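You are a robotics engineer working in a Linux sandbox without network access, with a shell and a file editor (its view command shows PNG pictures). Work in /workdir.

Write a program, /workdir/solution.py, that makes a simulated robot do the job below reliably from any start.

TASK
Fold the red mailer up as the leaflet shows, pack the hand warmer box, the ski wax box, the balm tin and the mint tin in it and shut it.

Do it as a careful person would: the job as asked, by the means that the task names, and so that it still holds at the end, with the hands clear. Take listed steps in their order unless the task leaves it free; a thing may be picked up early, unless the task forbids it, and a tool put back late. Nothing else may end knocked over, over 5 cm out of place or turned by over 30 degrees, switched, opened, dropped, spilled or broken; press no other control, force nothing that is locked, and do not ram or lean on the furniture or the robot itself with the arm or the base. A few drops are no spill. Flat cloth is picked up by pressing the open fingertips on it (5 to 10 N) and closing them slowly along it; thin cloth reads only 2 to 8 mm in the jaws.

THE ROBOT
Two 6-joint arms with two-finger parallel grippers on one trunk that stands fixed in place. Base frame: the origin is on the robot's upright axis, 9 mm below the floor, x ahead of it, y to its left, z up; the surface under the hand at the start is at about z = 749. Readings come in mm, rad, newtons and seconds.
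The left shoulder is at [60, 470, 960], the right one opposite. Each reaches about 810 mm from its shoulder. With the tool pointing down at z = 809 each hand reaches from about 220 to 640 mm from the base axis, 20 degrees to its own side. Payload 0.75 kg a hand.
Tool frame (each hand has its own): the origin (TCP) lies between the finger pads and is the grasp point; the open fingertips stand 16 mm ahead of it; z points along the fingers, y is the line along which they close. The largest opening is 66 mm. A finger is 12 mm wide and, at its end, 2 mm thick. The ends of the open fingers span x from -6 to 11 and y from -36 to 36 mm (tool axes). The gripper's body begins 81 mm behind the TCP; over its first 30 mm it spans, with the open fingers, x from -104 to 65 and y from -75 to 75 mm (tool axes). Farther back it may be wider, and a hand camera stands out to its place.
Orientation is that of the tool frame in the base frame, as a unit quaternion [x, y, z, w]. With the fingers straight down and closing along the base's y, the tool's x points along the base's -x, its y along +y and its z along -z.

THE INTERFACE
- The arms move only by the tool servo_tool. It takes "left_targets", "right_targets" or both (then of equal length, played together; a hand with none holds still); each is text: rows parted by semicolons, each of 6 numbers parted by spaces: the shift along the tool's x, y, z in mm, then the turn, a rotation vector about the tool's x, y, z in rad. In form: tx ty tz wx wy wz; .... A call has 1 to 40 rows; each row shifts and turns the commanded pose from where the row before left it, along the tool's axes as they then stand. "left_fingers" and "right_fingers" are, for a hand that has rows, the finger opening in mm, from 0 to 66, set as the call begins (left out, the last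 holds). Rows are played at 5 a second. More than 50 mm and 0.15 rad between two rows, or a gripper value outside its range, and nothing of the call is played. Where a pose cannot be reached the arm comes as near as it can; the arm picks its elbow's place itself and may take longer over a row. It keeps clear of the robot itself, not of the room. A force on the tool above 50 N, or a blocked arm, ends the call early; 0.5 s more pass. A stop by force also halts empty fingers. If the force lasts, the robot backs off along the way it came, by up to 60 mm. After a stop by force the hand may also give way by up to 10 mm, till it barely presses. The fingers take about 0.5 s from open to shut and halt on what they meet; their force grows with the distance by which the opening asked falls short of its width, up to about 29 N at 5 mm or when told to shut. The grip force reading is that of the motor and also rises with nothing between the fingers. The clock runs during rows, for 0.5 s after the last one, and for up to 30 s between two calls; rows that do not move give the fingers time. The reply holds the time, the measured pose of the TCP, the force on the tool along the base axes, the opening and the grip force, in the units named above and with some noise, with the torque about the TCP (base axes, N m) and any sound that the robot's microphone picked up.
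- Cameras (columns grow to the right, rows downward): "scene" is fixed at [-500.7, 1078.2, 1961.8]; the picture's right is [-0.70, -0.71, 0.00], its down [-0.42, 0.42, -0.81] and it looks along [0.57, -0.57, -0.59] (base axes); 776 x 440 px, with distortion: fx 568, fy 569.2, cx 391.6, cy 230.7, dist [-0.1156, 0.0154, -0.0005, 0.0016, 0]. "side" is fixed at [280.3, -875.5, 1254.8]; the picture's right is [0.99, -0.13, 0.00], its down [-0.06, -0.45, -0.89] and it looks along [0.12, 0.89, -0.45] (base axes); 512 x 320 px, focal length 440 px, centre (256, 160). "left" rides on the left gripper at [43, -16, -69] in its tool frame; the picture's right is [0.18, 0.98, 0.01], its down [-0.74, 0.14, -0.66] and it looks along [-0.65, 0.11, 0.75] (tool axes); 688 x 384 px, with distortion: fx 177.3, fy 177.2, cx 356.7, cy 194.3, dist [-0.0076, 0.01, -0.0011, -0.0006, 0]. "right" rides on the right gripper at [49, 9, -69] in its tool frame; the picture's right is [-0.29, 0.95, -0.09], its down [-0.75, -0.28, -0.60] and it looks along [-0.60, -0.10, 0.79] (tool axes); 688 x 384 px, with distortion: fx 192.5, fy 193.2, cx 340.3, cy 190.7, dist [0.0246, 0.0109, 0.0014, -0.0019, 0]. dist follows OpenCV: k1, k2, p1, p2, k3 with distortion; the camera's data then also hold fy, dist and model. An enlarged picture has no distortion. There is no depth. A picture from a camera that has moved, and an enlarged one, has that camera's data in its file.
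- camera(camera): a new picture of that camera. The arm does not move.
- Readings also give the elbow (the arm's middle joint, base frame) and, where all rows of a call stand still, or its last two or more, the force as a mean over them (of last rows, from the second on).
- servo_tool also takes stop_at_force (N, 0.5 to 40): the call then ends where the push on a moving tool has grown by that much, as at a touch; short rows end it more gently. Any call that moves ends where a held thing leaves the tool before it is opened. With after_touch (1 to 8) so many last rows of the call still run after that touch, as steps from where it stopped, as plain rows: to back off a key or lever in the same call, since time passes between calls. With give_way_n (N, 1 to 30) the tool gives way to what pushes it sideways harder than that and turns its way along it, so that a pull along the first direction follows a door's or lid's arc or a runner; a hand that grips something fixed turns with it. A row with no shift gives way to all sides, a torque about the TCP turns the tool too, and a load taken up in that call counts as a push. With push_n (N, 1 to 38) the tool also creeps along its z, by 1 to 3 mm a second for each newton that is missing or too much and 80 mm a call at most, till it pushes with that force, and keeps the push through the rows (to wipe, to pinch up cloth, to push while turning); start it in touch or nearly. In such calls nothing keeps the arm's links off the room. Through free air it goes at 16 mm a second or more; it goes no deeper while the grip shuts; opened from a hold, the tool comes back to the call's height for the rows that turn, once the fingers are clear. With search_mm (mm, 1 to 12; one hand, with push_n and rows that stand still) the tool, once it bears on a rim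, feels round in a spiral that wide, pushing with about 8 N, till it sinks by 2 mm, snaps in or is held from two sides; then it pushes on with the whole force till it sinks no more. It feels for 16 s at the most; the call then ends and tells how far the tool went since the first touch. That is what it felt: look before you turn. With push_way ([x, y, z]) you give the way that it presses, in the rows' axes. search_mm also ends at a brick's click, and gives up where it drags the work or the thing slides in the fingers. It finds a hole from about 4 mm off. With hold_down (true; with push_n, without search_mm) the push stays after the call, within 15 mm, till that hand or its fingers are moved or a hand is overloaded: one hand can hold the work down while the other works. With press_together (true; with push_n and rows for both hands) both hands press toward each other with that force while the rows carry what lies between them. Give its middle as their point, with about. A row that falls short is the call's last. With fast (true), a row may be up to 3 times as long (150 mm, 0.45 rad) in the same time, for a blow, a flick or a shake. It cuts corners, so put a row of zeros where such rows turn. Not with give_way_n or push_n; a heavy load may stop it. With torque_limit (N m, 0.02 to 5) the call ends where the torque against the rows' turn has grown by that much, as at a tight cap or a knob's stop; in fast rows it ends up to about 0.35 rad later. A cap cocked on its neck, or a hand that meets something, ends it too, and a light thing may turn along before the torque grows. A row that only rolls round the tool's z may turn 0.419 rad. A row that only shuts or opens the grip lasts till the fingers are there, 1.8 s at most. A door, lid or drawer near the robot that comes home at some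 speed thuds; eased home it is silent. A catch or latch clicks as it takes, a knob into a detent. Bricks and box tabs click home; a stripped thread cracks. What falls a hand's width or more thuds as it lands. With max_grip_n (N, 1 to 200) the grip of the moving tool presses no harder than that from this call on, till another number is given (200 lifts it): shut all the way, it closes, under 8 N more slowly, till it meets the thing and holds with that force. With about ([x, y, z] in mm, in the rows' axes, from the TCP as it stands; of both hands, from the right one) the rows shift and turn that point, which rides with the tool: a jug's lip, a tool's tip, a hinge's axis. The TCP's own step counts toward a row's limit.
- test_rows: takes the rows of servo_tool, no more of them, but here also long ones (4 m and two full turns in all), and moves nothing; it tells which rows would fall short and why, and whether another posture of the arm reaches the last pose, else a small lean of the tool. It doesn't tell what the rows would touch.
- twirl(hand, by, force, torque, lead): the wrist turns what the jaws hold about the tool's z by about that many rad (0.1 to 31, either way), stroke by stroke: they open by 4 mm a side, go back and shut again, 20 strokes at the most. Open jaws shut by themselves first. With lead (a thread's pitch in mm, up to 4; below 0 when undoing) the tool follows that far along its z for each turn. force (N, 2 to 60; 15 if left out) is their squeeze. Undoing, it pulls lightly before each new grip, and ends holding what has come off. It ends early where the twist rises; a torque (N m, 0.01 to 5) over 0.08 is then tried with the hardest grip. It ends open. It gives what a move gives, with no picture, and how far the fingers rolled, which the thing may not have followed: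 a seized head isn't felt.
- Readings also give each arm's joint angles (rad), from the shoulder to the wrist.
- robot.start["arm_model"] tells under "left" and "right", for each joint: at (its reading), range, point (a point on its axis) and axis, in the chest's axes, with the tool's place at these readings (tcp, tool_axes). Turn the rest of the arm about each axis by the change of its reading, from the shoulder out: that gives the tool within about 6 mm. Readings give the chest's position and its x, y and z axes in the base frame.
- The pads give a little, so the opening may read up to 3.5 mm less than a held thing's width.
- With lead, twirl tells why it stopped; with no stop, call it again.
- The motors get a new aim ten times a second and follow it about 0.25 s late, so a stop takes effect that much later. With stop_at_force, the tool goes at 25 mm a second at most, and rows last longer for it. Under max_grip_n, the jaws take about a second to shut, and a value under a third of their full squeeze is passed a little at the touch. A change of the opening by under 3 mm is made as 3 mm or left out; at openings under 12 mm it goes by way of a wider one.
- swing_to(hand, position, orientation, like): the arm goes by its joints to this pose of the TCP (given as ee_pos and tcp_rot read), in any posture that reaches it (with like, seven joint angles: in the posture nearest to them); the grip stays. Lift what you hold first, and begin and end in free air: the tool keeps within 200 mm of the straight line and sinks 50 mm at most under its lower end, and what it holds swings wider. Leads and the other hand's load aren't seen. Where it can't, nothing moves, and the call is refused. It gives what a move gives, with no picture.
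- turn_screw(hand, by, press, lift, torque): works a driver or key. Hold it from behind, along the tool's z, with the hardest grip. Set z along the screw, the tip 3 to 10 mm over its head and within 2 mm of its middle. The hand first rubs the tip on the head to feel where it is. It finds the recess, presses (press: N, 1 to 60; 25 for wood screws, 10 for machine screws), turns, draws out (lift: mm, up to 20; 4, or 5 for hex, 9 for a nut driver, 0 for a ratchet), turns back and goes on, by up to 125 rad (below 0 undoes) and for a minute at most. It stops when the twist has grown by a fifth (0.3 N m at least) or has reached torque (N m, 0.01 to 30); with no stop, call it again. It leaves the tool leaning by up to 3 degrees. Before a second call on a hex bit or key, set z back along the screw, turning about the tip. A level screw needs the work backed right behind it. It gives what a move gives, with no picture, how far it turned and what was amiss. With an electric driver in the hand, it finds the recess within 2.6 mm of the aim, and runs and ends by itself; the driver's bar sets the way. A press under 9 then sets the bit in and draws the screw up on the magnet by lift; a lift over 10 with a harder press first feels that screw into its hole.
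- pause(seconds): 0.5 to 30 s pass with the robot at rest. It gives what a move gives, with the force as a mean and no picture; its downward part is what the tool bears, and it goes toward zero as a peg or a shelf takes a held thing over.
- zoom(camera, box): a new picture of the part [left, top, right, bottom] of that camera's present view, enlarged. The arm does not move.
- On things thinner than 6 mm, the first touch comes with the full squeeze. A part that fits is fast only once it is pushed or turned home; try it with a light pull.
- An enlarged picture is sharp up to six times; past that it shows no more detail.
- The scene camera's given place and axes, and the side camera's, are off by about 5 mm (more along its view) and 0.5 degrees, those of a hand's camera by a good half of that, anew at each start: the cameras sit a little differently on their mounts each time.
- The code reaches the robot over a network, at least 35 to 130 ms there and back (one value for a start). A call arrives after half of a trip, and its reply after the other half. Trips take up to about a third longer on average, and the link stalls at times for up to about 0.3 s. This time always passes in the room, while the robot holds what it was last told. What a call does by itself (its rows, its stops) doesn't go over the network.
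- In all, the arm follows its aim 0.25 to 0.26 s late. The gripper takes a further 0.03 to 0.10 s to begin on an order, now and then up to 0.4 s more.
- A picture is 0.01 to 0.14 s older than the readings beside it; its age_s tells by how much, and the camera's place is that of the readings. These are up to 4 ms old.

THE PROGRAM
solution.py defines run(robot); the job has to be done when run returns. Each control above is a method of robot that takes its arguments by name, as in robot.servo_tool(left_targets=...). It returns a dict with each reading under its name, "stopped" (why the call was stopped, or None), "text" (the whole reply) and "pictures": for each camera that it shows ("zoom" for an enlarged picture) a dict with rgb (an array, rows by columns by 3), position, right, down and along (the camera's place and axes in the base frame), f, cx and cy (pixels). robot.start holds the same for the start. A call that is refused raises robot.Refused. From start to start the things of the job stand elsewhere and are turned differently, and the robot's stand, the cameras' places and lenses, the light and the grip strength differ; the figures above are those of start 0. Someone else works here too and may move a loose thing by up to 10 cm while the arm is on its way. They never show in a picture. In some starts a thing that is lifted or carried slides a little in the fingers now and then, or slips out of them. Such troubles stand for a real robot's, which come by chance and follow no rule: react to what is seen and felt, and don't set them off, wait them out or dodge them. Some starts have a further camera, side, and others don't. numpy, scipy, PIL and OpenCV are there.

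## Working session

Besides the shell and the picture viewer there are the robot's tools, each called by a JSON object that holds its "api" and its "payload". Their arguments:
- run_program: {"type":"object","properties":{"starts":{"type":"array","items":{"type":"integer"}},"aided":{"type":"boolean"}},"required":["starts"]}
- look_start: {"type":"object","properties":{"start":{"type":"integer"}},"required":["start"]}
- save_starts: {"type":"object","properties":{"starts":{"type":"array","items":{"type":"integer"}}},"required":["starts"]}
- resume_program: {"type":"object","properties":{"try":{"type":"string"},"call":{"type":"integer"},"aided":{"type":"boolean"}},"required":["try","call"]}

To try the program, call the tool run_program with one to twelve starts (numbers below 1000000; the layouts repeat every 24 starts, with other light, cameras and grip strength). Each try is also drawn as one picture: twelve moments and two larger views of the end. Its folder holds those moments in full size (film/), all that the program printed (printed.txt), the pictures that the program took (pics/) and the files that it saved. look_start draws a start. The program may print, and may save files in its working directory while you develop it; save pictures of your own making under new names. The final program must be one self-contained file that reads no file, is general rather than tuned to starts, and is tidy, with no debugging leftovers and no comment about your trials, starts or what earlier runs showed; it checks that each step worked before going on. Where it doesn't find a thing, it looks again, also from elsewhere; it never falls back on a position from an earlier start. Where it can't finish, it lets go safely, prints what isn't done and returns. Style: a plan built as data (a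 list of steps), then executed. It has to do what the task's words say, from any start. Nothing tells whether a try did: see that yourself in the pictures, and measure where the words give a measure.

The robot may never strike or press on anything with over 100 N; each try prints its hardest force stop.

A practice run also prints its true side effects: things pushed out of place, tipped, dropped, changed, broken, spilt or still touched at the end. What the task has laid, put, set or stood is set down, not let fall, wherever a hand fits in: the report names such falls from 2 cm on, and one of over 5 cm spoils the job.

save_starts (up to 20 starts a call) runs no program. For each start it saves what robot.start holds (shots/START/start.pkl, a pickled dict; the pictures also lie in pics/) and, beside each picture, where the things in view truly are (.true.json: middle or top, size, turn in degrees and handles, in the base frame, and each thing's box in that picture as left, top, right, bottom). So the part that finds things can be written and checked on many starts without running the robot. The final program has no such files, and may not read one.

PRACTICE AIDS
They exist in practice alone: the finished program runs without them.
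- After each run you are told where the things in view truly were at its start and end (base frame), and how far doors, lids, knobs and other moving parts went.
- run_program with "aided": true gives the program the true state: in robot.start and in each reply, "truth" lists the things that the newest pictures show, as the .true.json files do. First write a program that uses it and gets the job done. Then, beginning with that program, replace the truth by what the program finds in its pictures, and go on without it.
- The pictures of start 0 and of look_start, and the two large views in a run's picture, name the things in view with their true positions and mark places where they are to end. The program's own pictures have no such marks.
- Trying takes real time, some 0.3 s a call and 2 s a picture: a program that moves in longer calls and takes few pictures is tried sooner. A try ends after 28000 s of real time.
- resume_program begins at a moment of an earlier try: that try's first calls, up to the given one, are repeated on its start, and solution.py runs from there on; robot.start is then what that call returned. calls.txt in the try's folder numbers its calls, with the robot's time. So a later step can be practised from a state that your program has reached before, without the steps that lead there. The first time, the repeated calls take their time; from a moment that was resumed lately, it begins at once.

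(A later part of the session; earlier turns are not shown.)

```bash
cd /workdir && cat src/20_model.py src/25_grips.py src/30_arms.py
```

```text
# ---------------------------------------------------------------- the mailer and the hands as shapes
# Mailer frame: origin on the table under the middle of the floor panel, x along the floor, y toward the lid.

CARD, WALL = 2.8, 9.6                # thickness of the card and of a finished side wall


def mailer_panels():
    """name -> (parent, point on the crease, crease axis, outline on the flat blank)."""
    def both(half):
        return half + [(-x, y) for x, y in reversed(half)]

    ear = [(90, 54.3), (132.5, 54.3), (136.5, 58.5), (136.5, 91), (112, 105), (90, 106.5)]
    wing = [(82, 111.5), (90, 112.5), (98, 116.5), (106, 122), (116, 132), (125, 145), (130.7, 153), (130.7, 185),
            (82, 201.5)]
    panels = {
        "floor": (None, (0, 0), EX, both([(93.3, -51.5), (93.3, 51.5)])),
        "front": ("floor", (0, -51.5), -EX, both([(90, -108.7), (90, -51.5)])),
        "back": ("floor", (0, 51.5), EX, both([(90, 51.5), (90, 109.4)])),
        "lid": ("back", (0, 109.4), EX, both([(82, 109.4), (82, 208.5)])),
        "tuck": ("lid", (0, 208.5), EX, both([(77.3, 208.5), (77.3, 237), (75.5, 246), (70.5, 253), (63, 258),
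                                              (54.5, 259.7)])),
    }
    for tag, s in (("+", 1), ("-", -1)):
        for name, parent, x, outline in (
                ("outer", "floor", 93.3, [(93.3, -52.6), (151.3, -52.6), (151.3, 52.6), (93.3, 52.6)]),
                ("top", "outer" + tag, 151.3, [(151.3, -48.5), (158.1, -48.3), (158.1, 48.3), (151.3, 48.5)]),
                ("inner", "top" + tag, 158.1, [(158.1, -48.3), (213.2, -45.6), (213.2, 45.6), (158.1, 48.3)]),
                ("front ear", "front", 90, [(x, -y) for x, y in reversed(ear)]),
                ("back ear", "back", 90, ear),
                ("wing", "lid", 82, wing)):
            panels[name + tag] = (parent, (s * x, 0), -s * EY, [(s * u, v) for u, v in outline[::s]])
    return {name: (parent, vec(*at, CARD / 2), axis, np.array(outline, float))
            for name, (parent, at, axis, outline) in panels.items()}


PANELS = mailer_panels()
CREASES = [name for name in PANELS if name != "floor"]


def panel_poses(folds):
    """For crease angles in degrees: what carries each panel from the flat blank to its place."""
    poses = {"floor": np.eye(4)}
    for name in CREASES:
        parent, at, axis, _ = PANELS[name]
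        R = rot(axis * math.radians(folds.get(name, 0.0)))
        poses[name] = poses[parent] @ pose(R, at - R @ at)
    return poses


def inside_by(outline, points):
    """How far 2-D points lie inside a convex anticlockwise outline (below 0: outside)."""
    along = np.roll(outline, -1, 0) - outline
    inward = np.c_[-along[:, 1], along[:, 0]] / np.linalg.norm(along, axis=1)[:, None]
    return (points @ inward.T - (outline * inward).sum(1)).min(-1)


TIP = vec(2.5, 0, 15.5)


def block(xs, ys, zs):
    return np.stack(np.meshgrid(xs, ys, zs, indexing="ij"), -1).reshape(-1, 3).astype(float)


def finger_hull(s):
    sections = ((0, -5.6, 5.6, 0, 1.8), (44, -21.5, 16, 4.4, 24.5), (60, -27.5, 22, 6, 27.5), (70, -31, 26, 7, 27.7),
                (91, -22.5, 17.5, 7.3, 27.7))
    return np.array([TIP + (x, s * y, -up) for up, x0, x1, y0, y1 in sections for x in (x0, x1) for y in (y0, y1)])


# The convex pieces of a shut gripper in the tool frame, each with the way that it moves as the jaws open.
HAND = [(ConvexHull(corners), way) for corners, way in (
    (finger_hull(1), 0.5), (finger_hull(-1), -0.5),
    (np.vstack([block((-19, 19), (-75, 75), (-75.5,)), block((-24, 24), (-75, 75), (-102,))]), 0),
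    (block((-37, 19), (-22, 22), (-90, -175)), 0), (block((-30, 30), (-30, 30), (-175, -225)), 0),
    (np.vstack([block((19,), (-25, 25), (-84, -102)), block((48, 78), (-34, 34), (-70, -98))]), 0),
    (np.array([(x, y, z) for x, z in ((-116, -122), (-104, -100), (-37, -122), (-37, -138), (-75, -141))
               for y in (-23, 23)], float), 0))]


def hand_hulls(opening):
    return [hull.points + EY * way * opening for hull, way in HAND]


HAND_CORNERS = np.vstack(hand_hulls(66))


def hand_gap(T, opening, points):
    """How far each point lies outside a gripper at pose T."""
    points = apply(inv(T), points)
    return np.min([((points - EY * way * opening) @ hull.equations[:, :3].T + hull.equations[:, 3]).max(1)
                   for hull, way in HAND], 0)


def spread(outline, step):
    """Points along the rim of a panel and, more thinly, over its face."""
    rim = [a + (b - a) * s for a, b in zip(outline, np.roll(outline, -1, 0))
           for s in np.arange(0, 1, 1 / math.ceil(np.linalg.norm(b - a) / step))]
    low, high = outline.min(0), outline.max(0)
    face = np.mgrid[low[0]:high[0]:2 * step, low[1]:high[1]:2 * step].reshape(2, -1).T
    points = np.vstack([rim, face[inside_by(outline, face) > 2]])
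    return np.c_[points, np.full(len(points), CARD / 2)]


CARD_POINTS = {name: spread(panel[3], 5.0) for name, panel in PANELS.items()}
HAND_EDGES = [np.vstack([np.linspace(a, b, 2 + int(np.linalg.norm(a - b) / 25))
                         for a, b in hull.points[hull.simplices[:, :2]]] + [hull.points]) for hull, _ in HAND]


def hand_points(opening):
    return np.vstack([points + EY * way * opening for points, (_, way) in zip(HAND_EDGES, HAND)])


def card(folds, *without):
    """Points all over the mailer when it is folded so, but for some panels. An upright lid gives way, so a slight
    bend of its flaps hardly counts."""
    eased = {flap: folds[flap] / 3 for flap in ("tuck", "wing+", "wing-") if folds[flap] < 35 < folds["back"]}
    poses = panel_poses({**folds, **eased})
    return np.vstack([NOTHING] + [apply(poses[name], CARD_POINTS[name]) for name in PANELS if name not in without])
# ---------------------------------------------------------------- ways to put the fingers on the card
# All in the mailer's frame. A side is 1 (its panels end in "+") or -1.

TAG = {1: "+", -1: "-"}
WORKER = {1: "right", -1: "left"}    # the hand on each side when the front wall faces the robot


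def tool_at(tip, back, across):
    """The tool pose with its fingertips' middle at tip, its wrist toward back and its y near across."""
    z = -unit(back)
    x = unit(np.cross(across, z))
    R = np.c_[x, np.cross(z, x), z]
    return pose(R, np.asarray(tip, float) - R @ TIP)


def tip_of(T):
    return apply(T, TIP)


def backed(T, by):
    return T @ pose(p=(0, 0, -by))


def raised(T, by):
    return pose(p=(0, 0, by)) @ T


def outside_point(folds, panel, at, off=0.0):
    return apply(panel_poses(folds)[panel], (*at, -off))


def stages(folds, key):
    """Crease angles from these on to those of a key, in small steps."""
    n = max(1, math.ceil(max(abs(angle - folds[crease]) for crease, angle in key.items()) / 9))
    return [{**folds, **{c: folds[c] + (angle - folds[c]) * (i + 1) / n for c, angle in key.items()}} for i in range(n)]


def pinch_pose(folds, panel, at, toward, thick=CARD):
    """Fingers on both faces of a panel at a point of the flat blank, the wrist toward an angle in its plane."""
    return panel_poses(folds)[panel] @ tool_at((*at, thick / 2), turn(EZ, toward) @ EX, EZ)


def crank_pose(flap, at, lean, angle, opening, height=0.0):
    """One fingertip on the card at a point behind a flap's crease, the other toward its edge and raised by an angle.
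    The hand leans along the crease, and so stands on the fingertips' corners."""
    axis = PANELS[flap][2]
    inward, R = np.cross(axis, EZ), turn(axis, angle)
    pivot = vec(*at, CARD + height + 2 * max(0.0, math.sin(math.radians(angle))))
    R = R @ turn(inward, lean)
    return tool_at(pivot + R @ (5.6 * np.sign(lean) * axis - inward * opening / 2), R @ EZ, R @ inward)


def scoop_pose(side, x, z, slope):
    """Fingers above and below a side strip, the wrist outward and up by slope, and leaning away from the lid."""
    R = turn(-side * EY, slope)
    return tool_at((side * x, -24, z), R @ EX * side - 0.35 * EY, R @ EZ)


def straddle(side, outer, top, inner):
    """One fingertip behind the inner wall and one behind the outer wall of a side strip: the pose and the opening."""
    folds = {"outer" + TAG[side]: outer, "top" + TAG[side]: top, "inner" + TAG[side]: inner}
    touch = outside_point(folds, "inner" + TAG[side], (side * 188, -8))
    R = turn(side * EY, min(56, 180 - outer - (top + inner) / 2))
    across, normal = R @ EX * side, panel_poses(folds)["outer" + TAG[side]][:3, 2]
    opening = (outside_point(folds, "outer" + TAG[side], (side * 120, 0)) - touch) @ normal / (across @ normal + 1e-9)
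    opening = opening if 0 < opening < 55 and outer >= 80 else 55
    skew = np.interp(outer + top + inner, (200, 260), (0, 0.45))
    return tool_at(touch + across * opening / 2, R @ EZ - skew * EY, across), opening


def wall_grip(side, height=42.0, opening=9.0, lean=0.0):
    """Fingers down both faces of a rolled side wall, the outer one on it."""
    R = turn(side * EY, lean)
    return tool_at(vec(side * 94.7, -5, height) - R @ EX * side * opening / 2, R @ EZ - 0.47 * EY, R @ EX * side)
# ---------------------------------------------------------------- moving the arms

class Trouble(Exception):
    """A step did not work."""


class NoWay(Trouble):
    """An arm cannot get somewhere; it has not moved."""


JOINT_AXES = (2, 1, 1, 2, 1, 2)
STIFFNESS = vec(55, 240, 280, 80, 120, 15) * 1e3     # of the joints, N mm / rad
MASSES = ((1, (10, 0, 200), 0.8), (2, (0, 0, 105), 0.32), (3, (0, 0, 51), 0.41), (4, (0, 0, 46), 0.115),
          (5, (-10, 0, 115), 0.6))


class Arm:
    """One arm: its readings, its command, and the errors between its readings and its true pose."""

    def __init__(self, hand, reply):
        self.hand = hand
        self.zero = np.zeros(6)      # true joint angles less the read ones
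        self.shift = np.zeros(3)     # true place of the shoulder less the nominal one
        self.way = np.zeros(6)       # the way that each joint moved last
        self.read(reply)
        self.rest_here()

    def read(self, reply):
        self.q = read_joints(self.hand, reply)
        self.width = reply[self.hand + "_gripper_width"]
        self.force = np.array(reply[self.hand + "_force"], float)

    def rest_here(self):
        self.aim, self.passed, self.order = self.q.copy(), self.q.copy(), self.q.copy()
        self.command = forward(self.hand, self.q)

    def true_pose(self, q=None):
        return pose(p=self.shift) @ forward(self.hand, (self.q if q is None else q) + self.zero)

    def lag(self):
        """How far the fingertips are from their aim."""
        return tip_of(self.true_pose()) - tip_of(self.true_pose(self.aim))

    def readings_for(self, T, near):
        q, spare = joints_for(self.hand, pose(p=-self.shift) @ T, near + self.zero)
        return q - self.zero, spare

    def trail(self, q):
        """Reading less command: weight pulls each joint down, and friction leaves it behind."""
        frames = links(self.hand, q)
        load = np.zeros(6)
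        for k, middle, mass in MASSES:
            p = apply(frames[k], middle)
            load[:k + 1] += [T[:3, a] @ np.cross(p - T[:3, 3], -EZ * mass * 9.81e-3)
                             for T, a in zip(frames[:k + 1], JOINT_AXES)]
        sag = vec(0, 0.3, 0, 0, 0, 0) + vec(0, 0.145, 0.12, 0.7, 0.4, 0) * load
        lag = vec(0.13, 0.62 + 0.075 * abs(load[1]), 0.35, 0.17, 0.2, 0.17)
        return np.radians(sag - self.way * lag)

    def give(self, q, push):
        """How far each joint gives when the fingertips push with this force."""
        frames = links(self.hand, q + self.zero)
        tip = apply(frames[-1], TIP)
        return np.array([T[:3, a] @ np.cross(tip - T[:3, 3], push) for T, a in zip(frames, JOINT_AXES)]) / STIFFNESS

    def lead(self, aim):
        """The joint command that brings the readings to aim."""
        moving = np.abs(aim - self.passed) > 0.0012
        self.way[moving] = np.sign(aim - self.passed)[moving]
        self.passed[moving] = aim[moving]
        self.order[moving] = (aim - self.trail(aim))[moving]
        self.aim = aim
        return self.order

    def rows(self, aims, push):
        rows = []
        for aim in aims:
            step = inv(self.command) @ forward(self.hand, self.lead(aim) + self.give(aim, push))
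            row = np.r_[step[:3, 3], rotvec(step[:3, :3])]
            row = np.round(row / max(1, np.linalg.norm(row[:3]) / 49.5, np.linalg.norm(row[3:]) / 0.149), 5)
            self.command = self.command @ pose(rot(row[3:]), row[:3])
            rows.append(" ".join("%.5f" % x for x in row))
        return ";".join(rows)

    def off_platform(self, q):
        corners = apply(forward(self.hand, q), HAND_CORNERS)
        return np.maximum(corners[:, 0] - 180, corners[:, 2] - 850).min()

    def follow(self, poses, q, least=-math.inf):
        """The readings along poses from posture q on, and the least room (degrees) left to the arm's limits."""
        path, room = [], 90.0
        for T in poses:
            q, spare = self.readings_for(T, q)
            path.append(q)
            room = min(room, (spare - 3) / 1.5, np.degrees(np.minimum(q - JOINT_LOW, JOINT_HIGH - q)).min(),
                       math.degrees(abs(q[4])) * 1.2 - 6, 2 * self.off_platform(q))
            if room < least:
                break
        return path, room

    def postures(self, poses, least=-math.inf):
        """For each wrist posture at the first pose: the room left along the poses, and the joint angles."""
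        q = self.readings_for(poses[0], self.aim)[0]
        starts = [np.r_[q[:3], wrap(a)] for a in (q[3:], q[3:] * (1, -1, 1) + (math.pi, 0, math.pi))]
        return [(self.follow(poses, q, least)[1], q) for q in starts]
```

```bash
cd /workdir && cat src/45_sight.py
```

```text
# ---------------------------------------------------------------- finding the mailer and the arms' errors
# All unknowns stand in one vector (mm and degrees): the mailer's x, y and turn, the table's height, the creases,
# and for each arm its joints' zeros, its shoulder's place and its camera's seat.

PLACE, TABLE, FOLDS = slice(0, 3), 3, slice(4, 20)
ERRORS = {"left": slice(20, 35), "right": slice(35, 50)}
ERROR_SPREAD = vec(2, 0.6, 0.6, 3, 3, 3, 2, 2.5, 2, 3.5, 3.5, 4.5, 0.3, 0.3, 0.3)
FOLD_LIMITS = [92 if crease == "lid" else 110 for crease in CREASES]
WOBBLE = vec(0.35, 0.35, 0.35, 0.001, 0.001, 0.001)       # of a hand's camera from picture to picture, mm and rad
PLATFORM = block((-200, 170), (-650, 650), (770, 835))
LABEL = block((-68, 68), (118, 195), (0,))


@functools.lru_cache(maxsize=64)
def stacked_panel_poses(angles):
    return np.array(list(panel_poses(dict(zip(CREASES, angles))).values()))


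def blank_cover(points, margin=2):
    """Which 2-D points of the mailer frame the flat blank covers."""
    return np.max([inside_by(panel[3], points) for panel in PANELS.values()], 0) > -margin


class Sight(Rig):
    """Looks at the mailer with the hands' cameras and fits its outline."""

    def __init__(self, robot):
        super().__init__(robot)
        self.errors = np.zeros(30)
        self.redness = {}            # for each hand's camera: of the table and of the card
        self.latest = {hand: View(robot.start["pictures"][hand], self.arms[hand]) for hand in HANDS}
        self.seen = None             # the unknowns as they were last made out
        self.fast = set()            # the creases that a tab has locked
        self.lost = False            # whether the last look failed
        self.screens = []            # corners of things against which the mailer cannot be made out
        self.contents = []           # for each thing that is packed, points on it in the mailer's frame

    def placed(self, x, y, yaw):
        return pose(turn(EZ, yaw), (x, y, self.table))

    def unknowns(self):
        return np.r_[self.box[:2, 3], heading(self.box), self.table, [self.folds[c] for c in CREASES], self.errors]

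    def adopt(self, x):
        self.table, self.errors = x[TABLE], x[20:].copy()
        self.box, self.folds = self.placed(*x[PLACE]), dict(zip(CREASES, x[FOLDS]))
        for hand, arm in self.arms.items():
            arm.zero, arm.shift = np.radians(x[ERRORS[hand]][:6]), x[ERRORS[hand]][6:9]

    def camera(self, view, x=None):
        e = (self.unknowns() if x is None else x)[ERRORS[view.hand]]
        return (pose(p=e[6:9]) @ forward(view.hand, view.q + np.radians(e[:6])) @ view.mount
                @ pose(rot(np.radians(e[12:])), e[9:12]))

    def seen_poses(self, view, x, camera=None):
        """The panels' poses in the frame of the camera."""
        camera = self.camera(view, x) if camera is None else camera
        return inv(camera) @ pose(turn(EZ, x[2]), x[[0, 1, TABLE]]) @ stacked_panel_poses(tuple(x[FOLDS]))

    def find_blank(self, pictures):
        """The rough place of the flat blank: where its shape best matches the red in all pictures, seen from above."""
        cell = 8.0
        ground = np.dstack(np.mgrid[-150:1050:cell, -750:750:cell])
        patch = np.dstack(np.mgrid[-320:321:cell, -320:321:cell])
        maps = []
        for name, picture in pictures.items():
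            view = View(picture)
            pixels = view.pixels(apply(inv(view.given), np.dstack([ground, ground[..., 0] * 0 + self.table])))
            redness, lit = view.sample(view.redness, pixels), view.sample(view.rgb, pixels)[..., 0] > 70
            if lit.sum() > 200:
                level = (np.percentile(redness[lit], 40) + max(1.1, np.percentile(redness[lit], 98))) / 2
                maps.append((np.clip((redness - level) * 5, -1, 1) * lit, 9 if name in HANDS else 3))
        best = (0, None)
        for yaw in range(-180, 180, 4):
            shape = blank_cover(patch @ turn(EZ, yaw)[:2, :2]).astype(np.float32)
            score = sum(cv2.GaussianBlur(cv2.dilate(cv2.filter2D(m.astype(np.float32), -1, shape),
                                                    np.ones((slack, slack))), (0, 0), 1) for m, slack in maps)
            at = np.unravel_index(np.argmax(score), ground.shape[:2])
            best = max(best, (np.max(score) / shape.sum(), (*ground[at], yaw)), key=lambda found: found[0])
        if best[0] < 0.3:
            raise Trouble("the flat mailer is not in sight")
        self.box = self.placed(*best[1])

    def screen(self, view, margin=4, opening=None):
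        """Mark in a view what the robot and other things cover."""
        inward, other = inv(self.camera(view)), self.arms[OTHER[view.hand]]
        arm = self.arms[view.hand]
        for corners in hand_hulls(opening or arm.width)[:3]:
            view.hide(apply(inward @ arm.true_pose(view.q), corners), margin)
        joints = [T[:3, 3] for T in links(other.hand, other.q + other.zero)]
        cube = block(*[(-38, 38)] * 3)
        bodies = [apply(other.true_pose(), corners) for corners in hand_hulls(other.width)] + [PLATFORM]
        bodies += [apply(self.box, points) for points in self.contents] + self.screens
        bodies += [np.vstack([cube + joints[a], cube + joints[b]]) for a, b in ((1, 2), (2, 4))]
        lid = self.box @ panel_poses(self.folds)["lid"]
        if inv(inward @ lid)[2, 3] < 0:
            bodies.append(apply(lid, LABEL))
        for corners in bodies:
            view.hide(apply(inward, corners))

    def photograph(self, hand, margin=4):
        view = self.latest[hand] = View(self.robot.camera(camera=hand)["pictures"][hand], self.arms[hand])
        self.screen(view, margin)
        if hand in self.redness:
            view.judge(*self.redness[hand])
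        return view

    def outlooks(self, hand, target, count, gap, distances=(220, 430), slant=62):
        """Views toward a point that this hand can reach, as yet without a picture."""
        arm, points, found = self.arms[hand], np.vstack([self.card_points()[::3], self.things]), []
        for _ in range(100 * count):
            tilt, around, roll, up = self.random.uniform((0, 0, 0, 8), (slant, 360, 360, 34))
            R = turn(EZ, around) @ turn(EY, 180 - tilt) @ turn(EZ, roll)
            T = pose(R, target - R[:, 2] * self.random.uniform(*distances)) @ pose(turn(EY, up))
            room, q = arm.postures([T @ pose(p=-self.latest[hand].mount[:3, 3])])[self.random.integers(2)]
            if room > 8 and self.clearance(hand, q, 66, points) > gap:
                view = copy.copy(self.latest[hand])
                view.q, view.clear = q, np.ones_like(view.clear)
                self.screen(view, opening=66)
                found.append(view)
                if len(found) == count:
                    break
        return found

    def visit(self, hand, outlooks, worth, margin=4):
        """Take a picture from the outlook that is worth the most."""
        arm = self.arms[hand]
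        for view in sorted(outlooks, key=lambda view: 0.12 * np.abs(view.q - arm.q).sum() - worth(view))[:4]:
            try:
                self.travel(hand, view.q, 66)
            except NoWay:
                continue
            self.wait()
            return self.photograph(hand, margin)
        raise NoWay("the %s hand finds no place to look from" % hand)

    def equations(self, view, x, free, reach=None):
        """Normal equations for the free unknowns from the edges in one view (with no reach: those to be expected),
        and how many edge points agree with x and how many were looked for."""
        camera = self.camera(view, x)
        poses = self.seen_poses(view, x, camera)
        panel, points, pixels, outward = view.contour(poses)
        if len(pixels) < 5:
            return np.zeros((len(free), len(free))), np.zeros(len(free)), 0, 0
        local = carried(poses[panel], points)
        moved = [carried(self.seen_poses(view, x + 0.01 * (np.arange(len(x)) == k), camera if k < 20 else None)[panel],
                         points) for k in free]
        moved += [apply(pose(rot(e[3:]), e[:3]), local) for e in np.diag(WOBBLE * 0.01)]
        slopes = ((view.pixels(np.array(moved)) - pixels) * outward).sum(-1).T * 100
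        slopes = np.c_[slopes, np.full(len(slopes), 0.3)]
        offset = view.edges(pixels, outward, reach) if reach else np.zeros(len(pixels))
        grain = 0.6 + 0.6 * view.focal[0] / local[:, 2]
        weight = np.nan_to_num(1 / (1 + (offset / (0.3 * (reach or 1))) ** 2)) / (grain + 0.1 * (reach or 2)) ** 2
        H, b = (slopes.T * weight) @ slopes, (slopes.T * weight) @ np.nan_to_num(offset)
        n = len(free)
        share = H[:n, n:] @ np.linalg.inv(H[n:, n:] + np.eye(7))
        wrong = view.contradictions(pixels, outward, local[:, 2:]) if reach else 0
        return H[:n, :n] - share @ H[n:, :n], b[:n] - share @ b[n:], (np.abs(offset) < 1.5 * grain).sum(), wrong

    def fit(self, views, x, expected, spread, reaches=(6, 4, 3, 2, 2)):
        """Fit the unknowns to the edges: the unknowns, how well the free ones are known, and the share of the
        outline that agrees."""
        free, x = np.flatnonzero(spread), x.copy()
        for reach in reaches:
            H, b, right, wrong = map(sum, zip(*(self.equations(view, x, free, reach) for view in views)))
            trust = 1 / (spread[free] ** 2 + 0.3 * (x - expected)[free] ** 2)
            H = H + np.diag(trust)
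            x[free] += np.linalg.solve(H, b - trust * (x - expected)[free])
            x[FOLDS] = np.clip(x[FOLDS], -25, FOLD_LIMITS)
        return x, H, right / (right + wrong + 5)

    def search(self, views, x, expected, spread, rounds):
        """A random search for the unknowns that make the silhouettes cover the most red: their score and they."""
        free = np.flatnonzero(spread)
        odds = np.sqrt(spread[free]) / np.sqrt(spread[free]).sum()
        cameras = [self.camera(view, x) for view in views]
        areas = [(2 * np.linalg.norm(C[:3, 3] - self.box[:3, 3]) / v.focal[0]) ** 2 for v, C in zip(views, cameras)]

        def score(y):
            covered = sum(area * np.vdot(view.coarse, view.silhouette(
                self.seen_poses(view, y, camera if free[-1] < 20 else None), 0.5).astype(np.float32))
                for view, camera, area in zip(views, cameras, areas))
            return covered - 150 * len(views) * np.log1p(((y - expected)[free] / spread[free]) ** 2).sum()

        best = score(x)
        for _ in range(rounds):
            y, picks = x.copy(), self.random.choice(free, self.random.integers(1, 4), p=odds)
            y[picks] += self.random.normal(size=len(picks)) * spread[picks] * 10 ** self.random.uniform(-1.2, 0.5)
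            if CHILD.get(picks[0]) in free and self.random.uniform() < 0.4:
                y[CHILD[picks[0]]] -= (y - x)[picks[0]] * self.random.uniform(0.5, 2)
            y[FOLDS] = np.clip(y[FOLDS], -25, FOLD_LIMITS)
            merit = score(y)
            if merit > best:
                best, x = merit, y
        return best, x

    def gain(self, view, x, free, known):
        return np.linalg.slogdet(known + self.equations(view, x, free)[0])[1]

    def learn_colours(self, views, x, slack):
        """Measure the redness of the table and of the card, slack pixels to either side of the expected outline."""
        table, card = [], []
        for view in views:
            mask = view.silhouette(self.seen_poses(view, x))
            depth = cv2.distanceTransform(mask, cv2.DIST_L2, 3) - cv2.distanceTransform(1 - mask, cv2.DIST_L2, 3)
            usable = (view.clear > 0) & (view.rgb[..., 0] > 55)
            card += list(view.redness[usable & (depth > slack / 2)])
            table += list(view.redness[usable & (depth < -slack) & (depth > -slack - 25)])
        if min(len(card), len(table)) < 100 or np.percentile(card, 60) < np.median(table) + 0.25:
            raise Trouble("the mailer is not where it was first seen")
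        self.redness[views[0].hand] = np.median(table), np.percentile(card, 60)
        for view in views:
            view.judge(*self.redness[view.hand])

    def calibrate(self, count=11):
        """Find the arms' errors, the table's height and the blank's place from pictures of the blank from all round."""
        expected, views, hands = self.unknowns(), [], sorted(HANDS, key=lambda hand: -SIDE[hand] * self.box[1, 3])
        x, spread = expected.copy(), np.r_[20, 20, 3, 8, np.zeros(46)]
        for hand in hands:
            self.withdraw(OTHER[hand])
            spread[ERRORS[hand]] = ERROR_SPREAD
            free, own = np.flatnonzero(spread), []
            known = np.diag(spread[free] ** -2.0) + sum(self.equations(view, x, free)[0] for view in views)
            rough = np.r_[spread[:3] * (not views), np.zeros(47)]
            rough[ERRORS[hand]][[0, 3, 4, 5]] = 3
            for k in range(count):
                outlooks = self.outlooks(hand, apply(self.box, (0, 60, 0)), 25, 90 if k < 2 else 40)
                own.append(self.visit(hand, outlooks, lambda view: self.gain(view, x, free, known), 12))
                self.learn_colours(own, x, 5 if k else 25)
                if k < 3:
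                    x = self.search(own, x, expected, rough, 700)[1]
                x, known, agreed = self.fit(views[::3] + own, x, expected, spread, (12, 8, 5, 3, 2)[3 * (k > 4):])
                self.adopt(x)
            views += own
        x, known, agreed = self.fit(views, x, expected, spread, (4, 2, 2))
        if agreed < 0.8:
            raise Trouble("the pictures of the flat mailer do not agree")
        self.adopt(x)
        self.seen = x
        return views

    def glance(self, hand):
        """Check from where a hand is that the mailer still lies as it did."""
        self.wait()
        view = self.photograph(hand)
        inside = cv2.erode(view.silhouette(self.seen_poses(view, self.unknowns())), np.ones((11, 11))) * view.clear > 0
        if (view.evidence[inside] < -0.5).sum() > 0.3 * (inside.sum() + 500):
            raise Trouble("the mailer has been moved")

    def look(self, first, *changed):
        """Find where the mailer lies and how it is folded now. first: the hand that looks first; changed:
        the creases that were worked on."""
        expected, self.lost = self.unknowns(), True
        spread = np.r_[12, 12, 6, 0, [0 if c in self.fast else 15 if c in changed else 4 if abs(self.folds[c]) > 4 else 1
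                                      for c in CREASES], np.zeros(30)]
        free, x, before, views = np.flatnonzero(spread), expected, np.where(spread, self.seen, expected), []
        known = np.diag(spread[free] ** -2.0)
        for k in range(7):
            hand = (first, OTHER[first])[k // 2 % 2]
            try:
                self.withdraw(OTHER[hand])
                outlooks = self.outlooks(hand, self.card_points().mean(0), 20, 45 + 10 * k, (240 + 20 * k, 430))
                views.append(self.visit(hand, outlooks, lambda view: self.gain(view, x, free, known)))
            except NoWay:
                continue
            starts = [x, before] + [expected + (before - expected) * self.random.uniform()
                                    + self.random.normal(size=50) * spread * (1 + k * (np.arange(50) < 3))
                                    for _ in range(5 * (k > 1))]
            x = max((self.search(views, start, expected, spread, 800) for start in starts), key=lambda a: a[0])[1]
            x, known, agreed = self.fit(views, x, expected, spread)
            doubt = np.sqrt(np.diag(np.linalg.inv(known)))[:3]
            if agreed > 0.8:
                self.adopt(x)
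                if len(views) > 1 and doubt.max() < 0.5 + 0.1 * k and agreed > 0.95 - 0.025 * k:
                    self.seen, self.lost = x, False
                    return
        raise Trouble("the mailer's shape cannot be made out")


CHILD = {4 + CREASES.index(PANELS[name][0]): 4 + k for k, name in reversed(list(enumerate(CREASES)))
         if PANELS[name][0] != "floor"}
```

```bash
cd /workdir && cat src/50_survey.py; cat exp/dev3.py; cat w.sh l.sh tools/ed.py
```

```text
# ---------------------------------------------------------------- the table, the leaflet's stand and the things to pack

class Good:
    """A thing to pack. Its frame lies under its middle, x across it and y along it."""
    height = 17.5

    def __init__(self, name, colour, width, length):
        self.name, self.colour, self.usual = name, colour, vec(width, length)
        self.size, self.round = self.usual, width == length
        self.pose = None             # on the table
        self.seat = None             # in the mailer's frame, once it is packed
        self.tones = None            # less those of the table

    def points(self):
        outline = vec((-1, -1), (1, -1), (1, 1), (-1, 1)) * self.size / 2
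        points = spread(outline, 8.0) * (1, 1, 0)
        if self.round:
            points /= np.maximum(1, np.linalg.norm(points, axis=1, keepdims=True) / (self.size[0] / 2))
        return points + EZ * self.height

    def resemblance(self, tones):
        """How much nearer each pixel is to this thing's tones or its white letters (1) than to the table's (-1)."""
        def distance(by):
            return np.linalg.norm(by - 0.75 * by.mean(-1, keepdims=True), axis=-1)

        nearer = (distance(tones) - distance(tones - self.tones)) / distance(self.tones)
        return np.maximum(np.clip(4 * nearer, -1, 1), likeness(tones, "white"))


def best_run(values):
    """The run of neighbours with the greatest sum in any row: that sum, the row, and where the run begins and ends."""
    total = np.pad(np.cumsum(np.atleast_2d(values), 1), ((0, 0), (1, 0)))
    gain = total - np.minimum.accumulate(total, 1)
    row, end = np.unravel_index(gain.argmax(), gain.shape)
    return gain[row, end], row, total[row, :end + 1].argmin(), end


def grid(frame, us, vs):
    return apply(frame, block(us, vs, (0,))).reshape(len(us), len(vs), 3)


def likeness(tones, colour):
    """How much each pixel speaks for a colour (1) or against it (-1), from its tones less those of the table."""
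    red, green, blue = np.moveaxis(tones, -1, 0)
    margins = {"green": (green - red - 0.5, green - blue + 0.2, green + 0.5),
               "blue": (green - red - 0.35, blue - green - 0.35, blue - 0.3),
               "yellow": (green - blue - 0.25, red - green + 0.75, green - 0.4),
               "white": (blue - 0.9, green - 0.8, red - 0.5),
               "table": (0.3 - abs(green - red), 0.3 - abs(blue - green), 0.8 - abs(green + 0.15))}[colour]
    return np.clip(np.min(margins, 0) * 5, -1, 1)


def consensus(maps):
    return np.nansum(maps, 0) / (np.isfinite(maps).sum(0) + 0.5)


class Surveyor(Sight):
    """Maps where the table is free and finds the things to pack."""

    def __init__(self, robot):
        super().__init__(robot)
        self.goods = [Good("hand warmer box", "green", 50, 85), Good("ski wax box", "blue", 42, 80),
                      Good("balm tin", "yellow", 50, 50), Good("mint tin", "white", 41, 61)]
        self.stand = NOTHING         # points on the leaflet's stand
        self.unsure = None           # points at the table's height that did not look like table

    def mind_things(self, but=None):
        """From now on keep clear of the stand and of the goods on the table."""
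        self.things = np.vstack([self.stand] + [apply(good.pose, good.points()) for good in self.goods
                                                if good is not but and good.pose is not None])

    def from_above(self, view, points):
        """The tones in a view at these points less those of the table; nan where the view does not show them."""
        def tones(at):
            local = apply(inv(camera), at)
            pixels = view.pixels(local)
            shown = (view.sample(view.clear, pixels) > 0) & (local[..., 2] > 20)
            shown &= camera[2, 3] - at[..., 2] > 0.4 * np.linalg.norm(local, axis=-1)
            return np.where(shown[..., None], tone(view.sample(view.rgb, pixels)), np.nan)

        camera = self.camera(view)
        if view.plain is None:
            around = tones(grid(self.placed(0, 0, 0), range(330, 650, 8), range(-450, 450, 8))).reshape(-1, 3)
            view.plain = self.table_tones(view, around)
        return tones(points) - view.plain

    def table_tones(self, view, tones):
        tones = tones[abs(tones[..., 0] - tones[..., 1] - self.redness[view.hand][0]) < 0.3]
        return np.percentile(tones, 45, axis=0) if len(tones) > 40 else np.nan

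    def find_line(self, views, angles, us, measure):
        """The straight edge on the table that measures the most: a frame at its right end, with x across it."""
        best, vs = (4.0, None), np.arange(-600, 800, 12)
        for angle in angles:
            frame = self.placed(0, 0, angle)
            points = grid(frame, us, vs)
            tones = np.array([self.from_above(view, points) for view in views])
            tones[:, blank_cover(apply(inv(self.box), points)[..., :2], 8)] = np.nan
            steps = (tones[:, 3:] + tones[:, 2:-1] - tones[:, 1:-2] - tones[:, :-3]) / 2
            score, row, begin, _ = best_run(consensus(measure(*np.moveaxis(steps, -1, 0))))
            if score > best[0]:
                best = (score, frame @ pose(p=(np.mean(us[row + 1:row + 3]), vs[begin], 0)))
        return best[1]

    def look_round(self):
        """Pictures of the whole table within reach."""
        views = []
        for hand in HANDS:
            self.withdraw(OTHER[hand])
            for x, y in ((280, 120), (320, 420), (520, 420), (580, 150)):
                target = vec(x, SIDE[hand] * y, self.table)
                views.append(self.look_down(hand, target, 160, self.outlooks(hand, target, 40, 50, (280, 430))))
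        return views

    def look_down(self, hand, target, radius, outlooks):
        """Take the picture that shows the most of the table round a point, and the most nearly from above."""
        ground = target + block(*[np.linspace(-radius, radius, 9)] * 2, (0,))

        def worth(view):
            camera = self.camera(view)
            shown = view.sample(view.clear, view.pixels(apply(inv(camera), ground))).mean()
            return 10 * shown - 5 * math.acos(unit(camera[:3, 3] - target)[2])

        return self.visit(hand, outlooks, worth)

    def map_table(self, views):
        """Find the table's near edge, the foot of the leaflet's stand, and where the table is bare."""
        edge = self.find_line(views, range(-20, 21, 2), np.arange(140, 400, 6), lambda red, green, blue: np.minimum(
            abs(red + green + blue) / 3 + 2 * abs(red - green), 0.5) - 0.12)
        self.edge = self.placed(170, 0, 0) if edge is None else edge
        self.edge = self.edge @ pose(p=EX * min(0, self.on_table(self.box[:3, 3]) - 50))
        foot = self.find_line(views, range(-40, 41, 2), np.arange(380, 900, 6),
                              lambda red, green, blue: np.clip(blue, -0.2, 0.7) - 0.3)
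        if foot is not None:
            board = block((0,), range(-10, 471, 16), range(0, 300, 18))
            self.stand = apply(foot, np.vstack([board + 0.5 * board[:, 2:] * EX, block(range(0, 220, 10), (-10,), (3,))]))
            self.screens = [apply(foot, [(z / 2, y, z) for y in (-10, 470) for z in (10, 300)])]
        ground = grid(self.placed(0, 0, 0), range(150, 750, 8), range(-600, 600, 8))
        bare = consensus([likeness(self.from_above(view, ground), "table") for view in views])
        bare[blank_cover(apply(inv(self.box), ground)[..., :2], 8)] = 1
        for good in self.goods:
            bare[np.linalg.norm(ground - good.pose[:3, 3], axis=-1) < 65] = 1
        self.unsure = cKDTree(np.vstack([ground[cv2.blur(bare, (5, 5)) < 0.1], ground[0]]))

    def find_goods(self, views):
        """Find roughly where the things that are still to be packed lie."""
        ground = grid(self.placed(0, 0, 0), range(150, 780, 4), range(-680, 680, 4))
        tones = np.array([self.from_above(view, ground + EZ * Good.height) for view in views])
        setting = 0.6 * cv2.blur(consensus(likeness(tones, "table")), (37, 37))
        for good in self.goods:
            if good.seat is None:
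                alike = consensus(likeness(tones, good.colour))
                score = cv2.GaussianBlur(alike, (0, 0), 3) - cv2.blur(np.maximum(alike + 0.6, 0), (45, 45)) + setting
                if score.max() < -0.3:
                    raise Trouble("the %s is not in sight" % good.name)
                good.pose = pose(p=ground[np.unravel_index(score.argmax(), score.shape)])
                setting[np.linalg.norm(ground - good.pose[:3, 3], axis=-1) < 40] = -9

    def surroundings(self, view, place):
        """Level points round a place; the view's tones are taken against the table there from now on."""
        ground, view.plain = grid(place, *[np.arange(-150, 151, 2.0)] * 2), 0
        view.plain = self.table_tones(view, self.from_above(view, ground)[apply(inv(self.edge), ground)[..., 0] > 10])
        return ground

    def outline(self, view, good):
        """Find a thing near its last place in a view from above and fit its outline; tell whether it was found."""
        ground, near = self.surroundings(view, raised(good.pose, good.height)), np.arange(-64, 64.1, 0.5)
        tones = self.from_above(view, ground)
        alike = np.nan_to_num(likeness(tones, good.colour), nan=-0.7)
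        score = cv2.GaussianBlur(alike, (0, 0), 7) - cv2.blur(alike, (81, 81))
        for colour in {"green", "blue", "yellow"} - {good.colour}:
            score -= 4 * cv2.blur((likeness(tones, colour) > 0.7) * 1.0, (23, 23))
        score -= np.linalg.norm(ground - good.pose[:3, 3], axis=-1) / 500
        score[apply(inv(self.edge), ground)[..., 0] < 0] = -9
        middle = ground[np.unravel_index(score.argmax(), score.shape)]

        def rectangle(angle):
            frame = pose(turn(EZ, angle), middle)
            patch = self.from_above(view, grid(frame, near, near))
            own = np.nan_to_num(np.maximum(likeness(patch, good.colour), likeness(patch, "white")), nan=-0.3)
            for colour in {"green", "blue", "yellow"} - {good.colour}:
                own[likeness(patch, colour) > 0.7] = -1
            along = slice(88, 168)
            for _ in range(3):
                across = slice(*best_run(own[:, along].sum(1))[2:])
                total, _, *ends = best_run(own[across].sum(0))
                along = slice(*ends)
            ends = near[0] - 0.25 + 0.5 * vec((across.start, along.start), (across.stop, along.stop))
            size = (ends[1] - ends[0]) / (0.894 if good.round else 1)
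            return total - 5 * (size[0] > size[1]) * total, angle, frame @ pose(p=(*ends.mean(0), -good.height)), size

        best = max(map(rectangle, range(0, 180, 10)), key=lambda fit: fit[0])
        _, _, place, size = max(map(rectangle, range(best[1] - 6, best[1] + 7)), key=lambda fit: fit[0])
        if score.max() > 0.15:
            good.pose = place
        if score.max() < 0.15 or np.abs(size / good.usual - 1).max() > 0.17:
            return False
        good.size = size
        good.tones = np.nanmedian(self.from_above(view, apply(place, good.points() * (0.8, 0.85, 1))), axis=0)
        return True

    def spot(self, good):
        """Find just how a thing lies; where it is not, look from higher up, and then all round."""
        for k, height in enumerate((200, 330, 200, 200, 330, 200, 240)):
            if k == 3:
                self.find_goods(self.look_round())
            hand, target = HANDS[int(good.pose[1, 3] < 0)], apply(good.pose, EZ * good.height)
            self.withdraw(OTHER[hand])
            outlooks = (self.outlooks(hand, target, 40, 30, (height - 20, height + 30), 14)
                        or self.outlooks(hand, target, 40, 30, (height - 40, height + 80), 40))
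            view = self.look_down(hand, target, 50 if height < 300 else 140, outlooks)
            if self.outline(view, good) and height < 300 and np.linalg.norm(good.pose[:2, 3] - target[:2]) < 35:
                self.mind_things()
                return
        raise Trouble("the %s cannot be made out" % good.name)

    def misplacement(self, hand, good, place):
        """How far a thing right under a hand's camera is from where it should be; nan if it is not there at all."""
        self.wait()
        view, near = self.photograph(hand), np.arange(-70, 71)
        self.surroundings(view, raised(place, good.height))
        own = np.nan_to_num(good.resemblance(self.from_above(view, grid(raised(place, good.height), near, near))))
        shifts = np.dstack(np.mgrid[-50:51, -50:51])
        shape, shifts = np.linalg.norm(shifts / good.size, 2 if good.round else np.inf, -1) < 0.5, shifts[30:-30, 30:-30]
        score = cv2.matchTemplate(np.float32(own), np.float32(shape), cv2.TM_CCORR) - 12 * np.linalg.norm(shifts, axis=-1)
        best = np.unravel_index(score.argmax(), score.shape)
        return place[:3, :2] @ shifts[best] * (1 if score[best] > -0.05 * shape.sum() else np.nan)

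    def survey(self):
        """Learn the arms' errors and where everything is."""
        self.find_blank(self.robot.start["pictures"])
        views = self.calibrate()[::2] + self.look_round()
        self.find_goods(views)
        self.map_table(views)
        self.mind_things()
        for good in sorted(self.goods, key=lambda good: good.pose[1, 3]):
            self.spot(good)
import pickle,traceback,time,sys
np.set_printoptions(precision=1,suppress=True,linewidth=200)
NAMES={'front wall':'front','back wall':'back','lid':'lid','tuck flap':'tuck'}
for a,b in (('left','-'),('right','+')):
    for c,d in (('outer wall','outer'),('wall top','top'),('inner wall','inner'),('front ear','front ear'),('back ear','back ear'),('lid wing','wing')): NAMES[a+' '+c]=d+b
def short(k): return k.replace('front ear','fe').replace('back ear','be').replace('outer','o').replace('inner','i').replace('top','t').replace('wing','w').replace('front','F').replace('back','B')
LOG=open('log.txt','w',buffering=1)
def say(*a): LOG.write(' '.join(map(str,a))+'\n')
def print(*a): say('##',*a)
SHOWN={};STOP_AFTER=3;STOP_AT=None;STATE=None;STATES=None
class Stop(Exception): pass
class Count:
    def __init__(s,r): s.r=r;s.n=0;s.start=r.start;s.Refused=r.Refused
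    def __getattr__(s,k):
        def f(**a): s.n+=1;return getattr(s.r,k)(**a)
        return f
Plain=Packer
class Packer(Plain):
    def __init__(s,robot):
        global P;P=s
        s.tfolds=dict.fromkeys(CREASES,0.);s.titems={};s.tbox=None;s.shots=[];s.off=np.eye(4);s.troubles=0;s.states={};s.m=None
        super().__init__(Count(robot))
        if STATE: s.restore(pickle.loads(STATE))
        s.take(robot.start)
    def state(s):
        d={k:v for k,v in s.__dict__.items() if k not in ('robot','arms','latest','shots','goods','states','last','heard','unsure')}
        d['goods']=[g.__dict__ for g in s.goods];d['unsure']=s.unsure.data[::2].astype(np.float32) if s.unsure else None;d['arms']={h:a.__dict__ for h,a in s.arms.items()};d['n']=s.robot.n
        return pickle.dumps(d)
    def restore(s,d):
        for g,v in zip(s.goods,d.pop('goods')): g.__dict__.update(v)
        for h,v in d.pop('arms').items(): s.arms[h].__dict__.update(v)
        s.robot.n=d.pop('n')+2;s.__dict__.update(d);s.contents=[apply(g.seat,g.points()) for g in s.goods if g.seat is not None];s.unsure=cKDTree(s.unsure);s.screens=s.screens or [s.stand[[1,16,494,509]]] if len(s.stand) else []
    def take(s,r):
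        super().take(r);s.t=r.get('time_s',0);s.fresh=set();s.last=r;s.truth(r)
        ex=[l for l in r['text'].split('\n') if not l.startswith(('left_','right_','time_s','chest','left joints','right joints','stops so'))]
        if ex: say('  TEXT',str(ex).replace('; the commanded pose is now the measured one','')[:160])
    def truth(s,r):
        for t in r.get('truth',[]):
            if t['name']=='red mailer': s.tbox=pose(turn(EZ,t['yaw']),(*t['centre'][:2],t['centre'][2]-1.4));s.m=(t['centre'],t['yaw'],t['tilt'])
            elif 'now' in t: s.tfolds[NAMES[t['name'][11:]]]=t['now'];s.fresh.add(NAMES[t['name'][11:]])
            elif 'centre' in t:
                o=s.titems.get(t['name'],t);s.titems[t['name']]=t
                if np.abs(vec(*o['centre'])-t['centre']).max()>2: say('  moved',t['name'],t['centre'],t['yaw'],t.get('tilt'),'in box',apply(inv(s.tbox),t['centre']))
    def photograph(s,hand,margin=4):
        r=s.robot.camera(camera=hand);pic=r['pictures'][hand];s.truth(r)
        s.shots.append(dict(hand=hand,pic={**pic,'rgb':None},n=s.robot.n,arms={h:(a.q,a.width) for h,a in s.arms.items()},t=s.t,tbox=s.tbox,tfolds=dict(s.tfolds),fresh=set(s.fresh),x=s.unknowns(),items=dict(s.titems),off=s.off,why=[f.name for f in traceback.extract_stack()][-6:]))
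        s.shots[-1]['png']=cv2.imencode('.png',np.asarray(pic['rgb']))[1]
        view=s.latest[hand]=View(pic,s.arms[hand]);s.screen(view,margin)
        if hand in s.redness: view.judge(*s.redness[hand])
        return view
    def calibrate(s):
        v=super().calibrate()
        if s.m: s.off=s.box@inv(s.tbox);say('# cal',s.box[:3,3]-s.tbox[:3,3])
        return v
    def err(s,least=0):
        if not s.m: return ''
        D=inv(s.off@s.tbox)@s.box;return ('d%d,%d,%d'%tuple(np.round([*D[:2,3],heading(D)])) if np.abs([*D[:2,3],heading(D)]).max()>=least else '')+(' tilt%d'%s.m[2] if s.m[2]>1 else '')
    def look(s,h,*c):
        n=len(s.shots);who=sys._getframe(1).f_code.co_name;t0=time.process_time();x0=s.unknowns()
        try: super().look(h,*c)
        finally:
            for sh in s.shots[n:]: sh['look']=(n,c,x0)
            fr=set().union(*[sh['fresh'] for sh in s.shots[n:]])
            say('# %s c%d t%d v%d:%d cpu%d'%(who,s.robot.n,s.t,n,len(s.shots)-n,time.process_time()-t0),'(%.0f %.0f %.0f)'%tuple(s.unknowns()[:3]),s.err(),' '.join('%s=%.0f'%(short(k),v)+('/%.0f'%s.tfolds[k] if k in fr and abs(v-s.tfolds[k])>3 else '') for k,v in s.folds.items() if (k in c and len(c)<16) or (k in fr and abs(v-s.tfolds[k])>5) or abs(v-x0[4+CREASES.index(k)])>5))
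        s.states[s.robot.n]=s.state()
        if STOP_AT and STOP_AT(s): raise Stop()
    def glance(s,h):
        try: super().glance(h)
        finally: say('   glance v%d'%(len(s.shots)-1))
    def spot(s,g):
        n=len(s.shots);super().spot(g);t=s.titems.get(g.name)
        if t: say(' spot',g.name,len(s.shots)-n,g.pose[:2,3]-apply(s.off,t['centre'])[:2],g.size-t['size'][1::-1],'%.0f'%((heading(g.pose)-t['yaw'])%180-90))
    def misplacement(s,h,g,place):
        r=None
        try: r=super().misplacement(h,g,place);return r
        finally:
            t=s.titems.get(g.name);say(' mis v%d'%(len(s.shots)-1),g.name,r is not None and r@place[:3,:2],t and apply(inv(place)@s.off,t['centre']),t and t.get('tilt'));s.shots[-1]['mis']=(g.name,g.size,place)
    def play(s,aims,*a,**k):
        try: super().play(aims,*a,**k)
        finally:
            f=sys._getframe(1)
            while f.f_code.co_name in ('move','work','grip','bear_down'): f=f.f_back
            if f.f_code.co_name not in ('look','travel','spot','look_round'):
                s.line(f.f_code.co_name,aims)
    def line(s,name,hands):
        ch={k:v for k,v in s.tfolds.items() if abs(v-SHOWN.get(k,0))>=1.5};SHOWN.update(ch)
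        say('  ',name[:5],'c%d'%s.robot.n,*['%s %d,%d,%d w%.1f'%(h[0],*np.round(tip_of(inv(s.box)@a.true_pose())-tip_of(inv(s.box)@a.true_pose(a.aim))),a.width) for h in hands for a in [s.arms[h]]],s.err(3),' '.join('%s=%.0f'%(short(k),v) for k,v in ch.items()));SHOWN['name']=name
    def recover(s):
        e=sys.exc_info()[1];say('## at',[(f.name,f.lineno) for f in traceback.extract_tb(e.__traceback__)][1:],'c%d'%s.robot.n)
        s.troubles+=1
        if s.troubles>=STOP_AFTER: raise Stop()
        super().recover()
plain_run=run
def run(robot):
    global STATE
    if STATES: STATE=min(STATES,key=lambda d:abs(pickle.loads(d)['t']-robot.start['time_s']))
    if STATE: robot.start['pictures']={h:robot.camera(camera=h)['pictures'][h] for h in HANDS};d=pickle.loads(STATE)['arms'];[robot.start.setdefault(h+k,v) for h in HANDS for k,v in (('_joint angles',np.insert(d[h]['q']*vec(*[-SIDE[h],1,1,-SIDE[h],1,-SIDE[h]]),2,0)),('_gripper_width',66),('_force',[0,0,0]))]
    try: plain_run(robot)
    except Stop: say('## stop')
    except Exception as e: say('## CRASH',traceback.format_exc()[-900:])
    pickle.dump(dict(shots=P.shots,x=P.unknowns(),redness=P.redness,start=robot.start),open('shots.pkl','wb'));pickle.dump(P.states,open('states.pkl','wb'))
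# w.sh RUN START [from-call] : compact log
cd /workdir; for s in $2; do echo == $s; grep -v '^   carry\|^ spot\|  moved\|^   let_g\|^   relea\|glance' runs/$1_start$s/log.txt | grep -v "${4:-zzzz}" | awk -v c=${3:-0} '{ if (match($0,/ c[0-9]+/) && substr($0,RSTART+2,RLENGTH-2)+0>=c) p=1; if (p||c==0) print }' | sed 's/\[ */[/g; s/  */ /g; s/-0\([ )]\)/0\1/g' | cut -c1-200; done
# l.sh RUN "STARTS" [n]: the last n looks and troubles of each start
cd /workdir; for s in $2; do echo "== $s"; grep '^#' runs/$1_start$s/log.txt | tail -n ${3:-99} | sed 's/^# //; s/ cpu[0-9]*//; s/ v[0-9]*:2 / /; s/raise_//; s/While trying to //; s/ d-\?[0-2],-\?[0-2],-\?[01]\b//' | tr -d "'" | cut -c1-150; done
def sub(f,a,b,n=1):
    import glob
    f=glob.glob('/workdir/src/'+f+'*')[0] if f[0].isdigit() else '/workdir/'+f
    s=open(f).read();assert s.count(a)>=1 and (n==0 or s.count(a)==n),(f,s.count(a),a[:60]);open(f,'w').write(s.replace(a,b))
def cut(f,a,b,new=''):
    import glob
    f=glob.glob('/workdir/src/'+f+'*')[0];s=open(f).read();i=s.index(a);j=s.index(b,i) if b else len(s);open(f,'w').write(s[:i]+new+s[j:])
```

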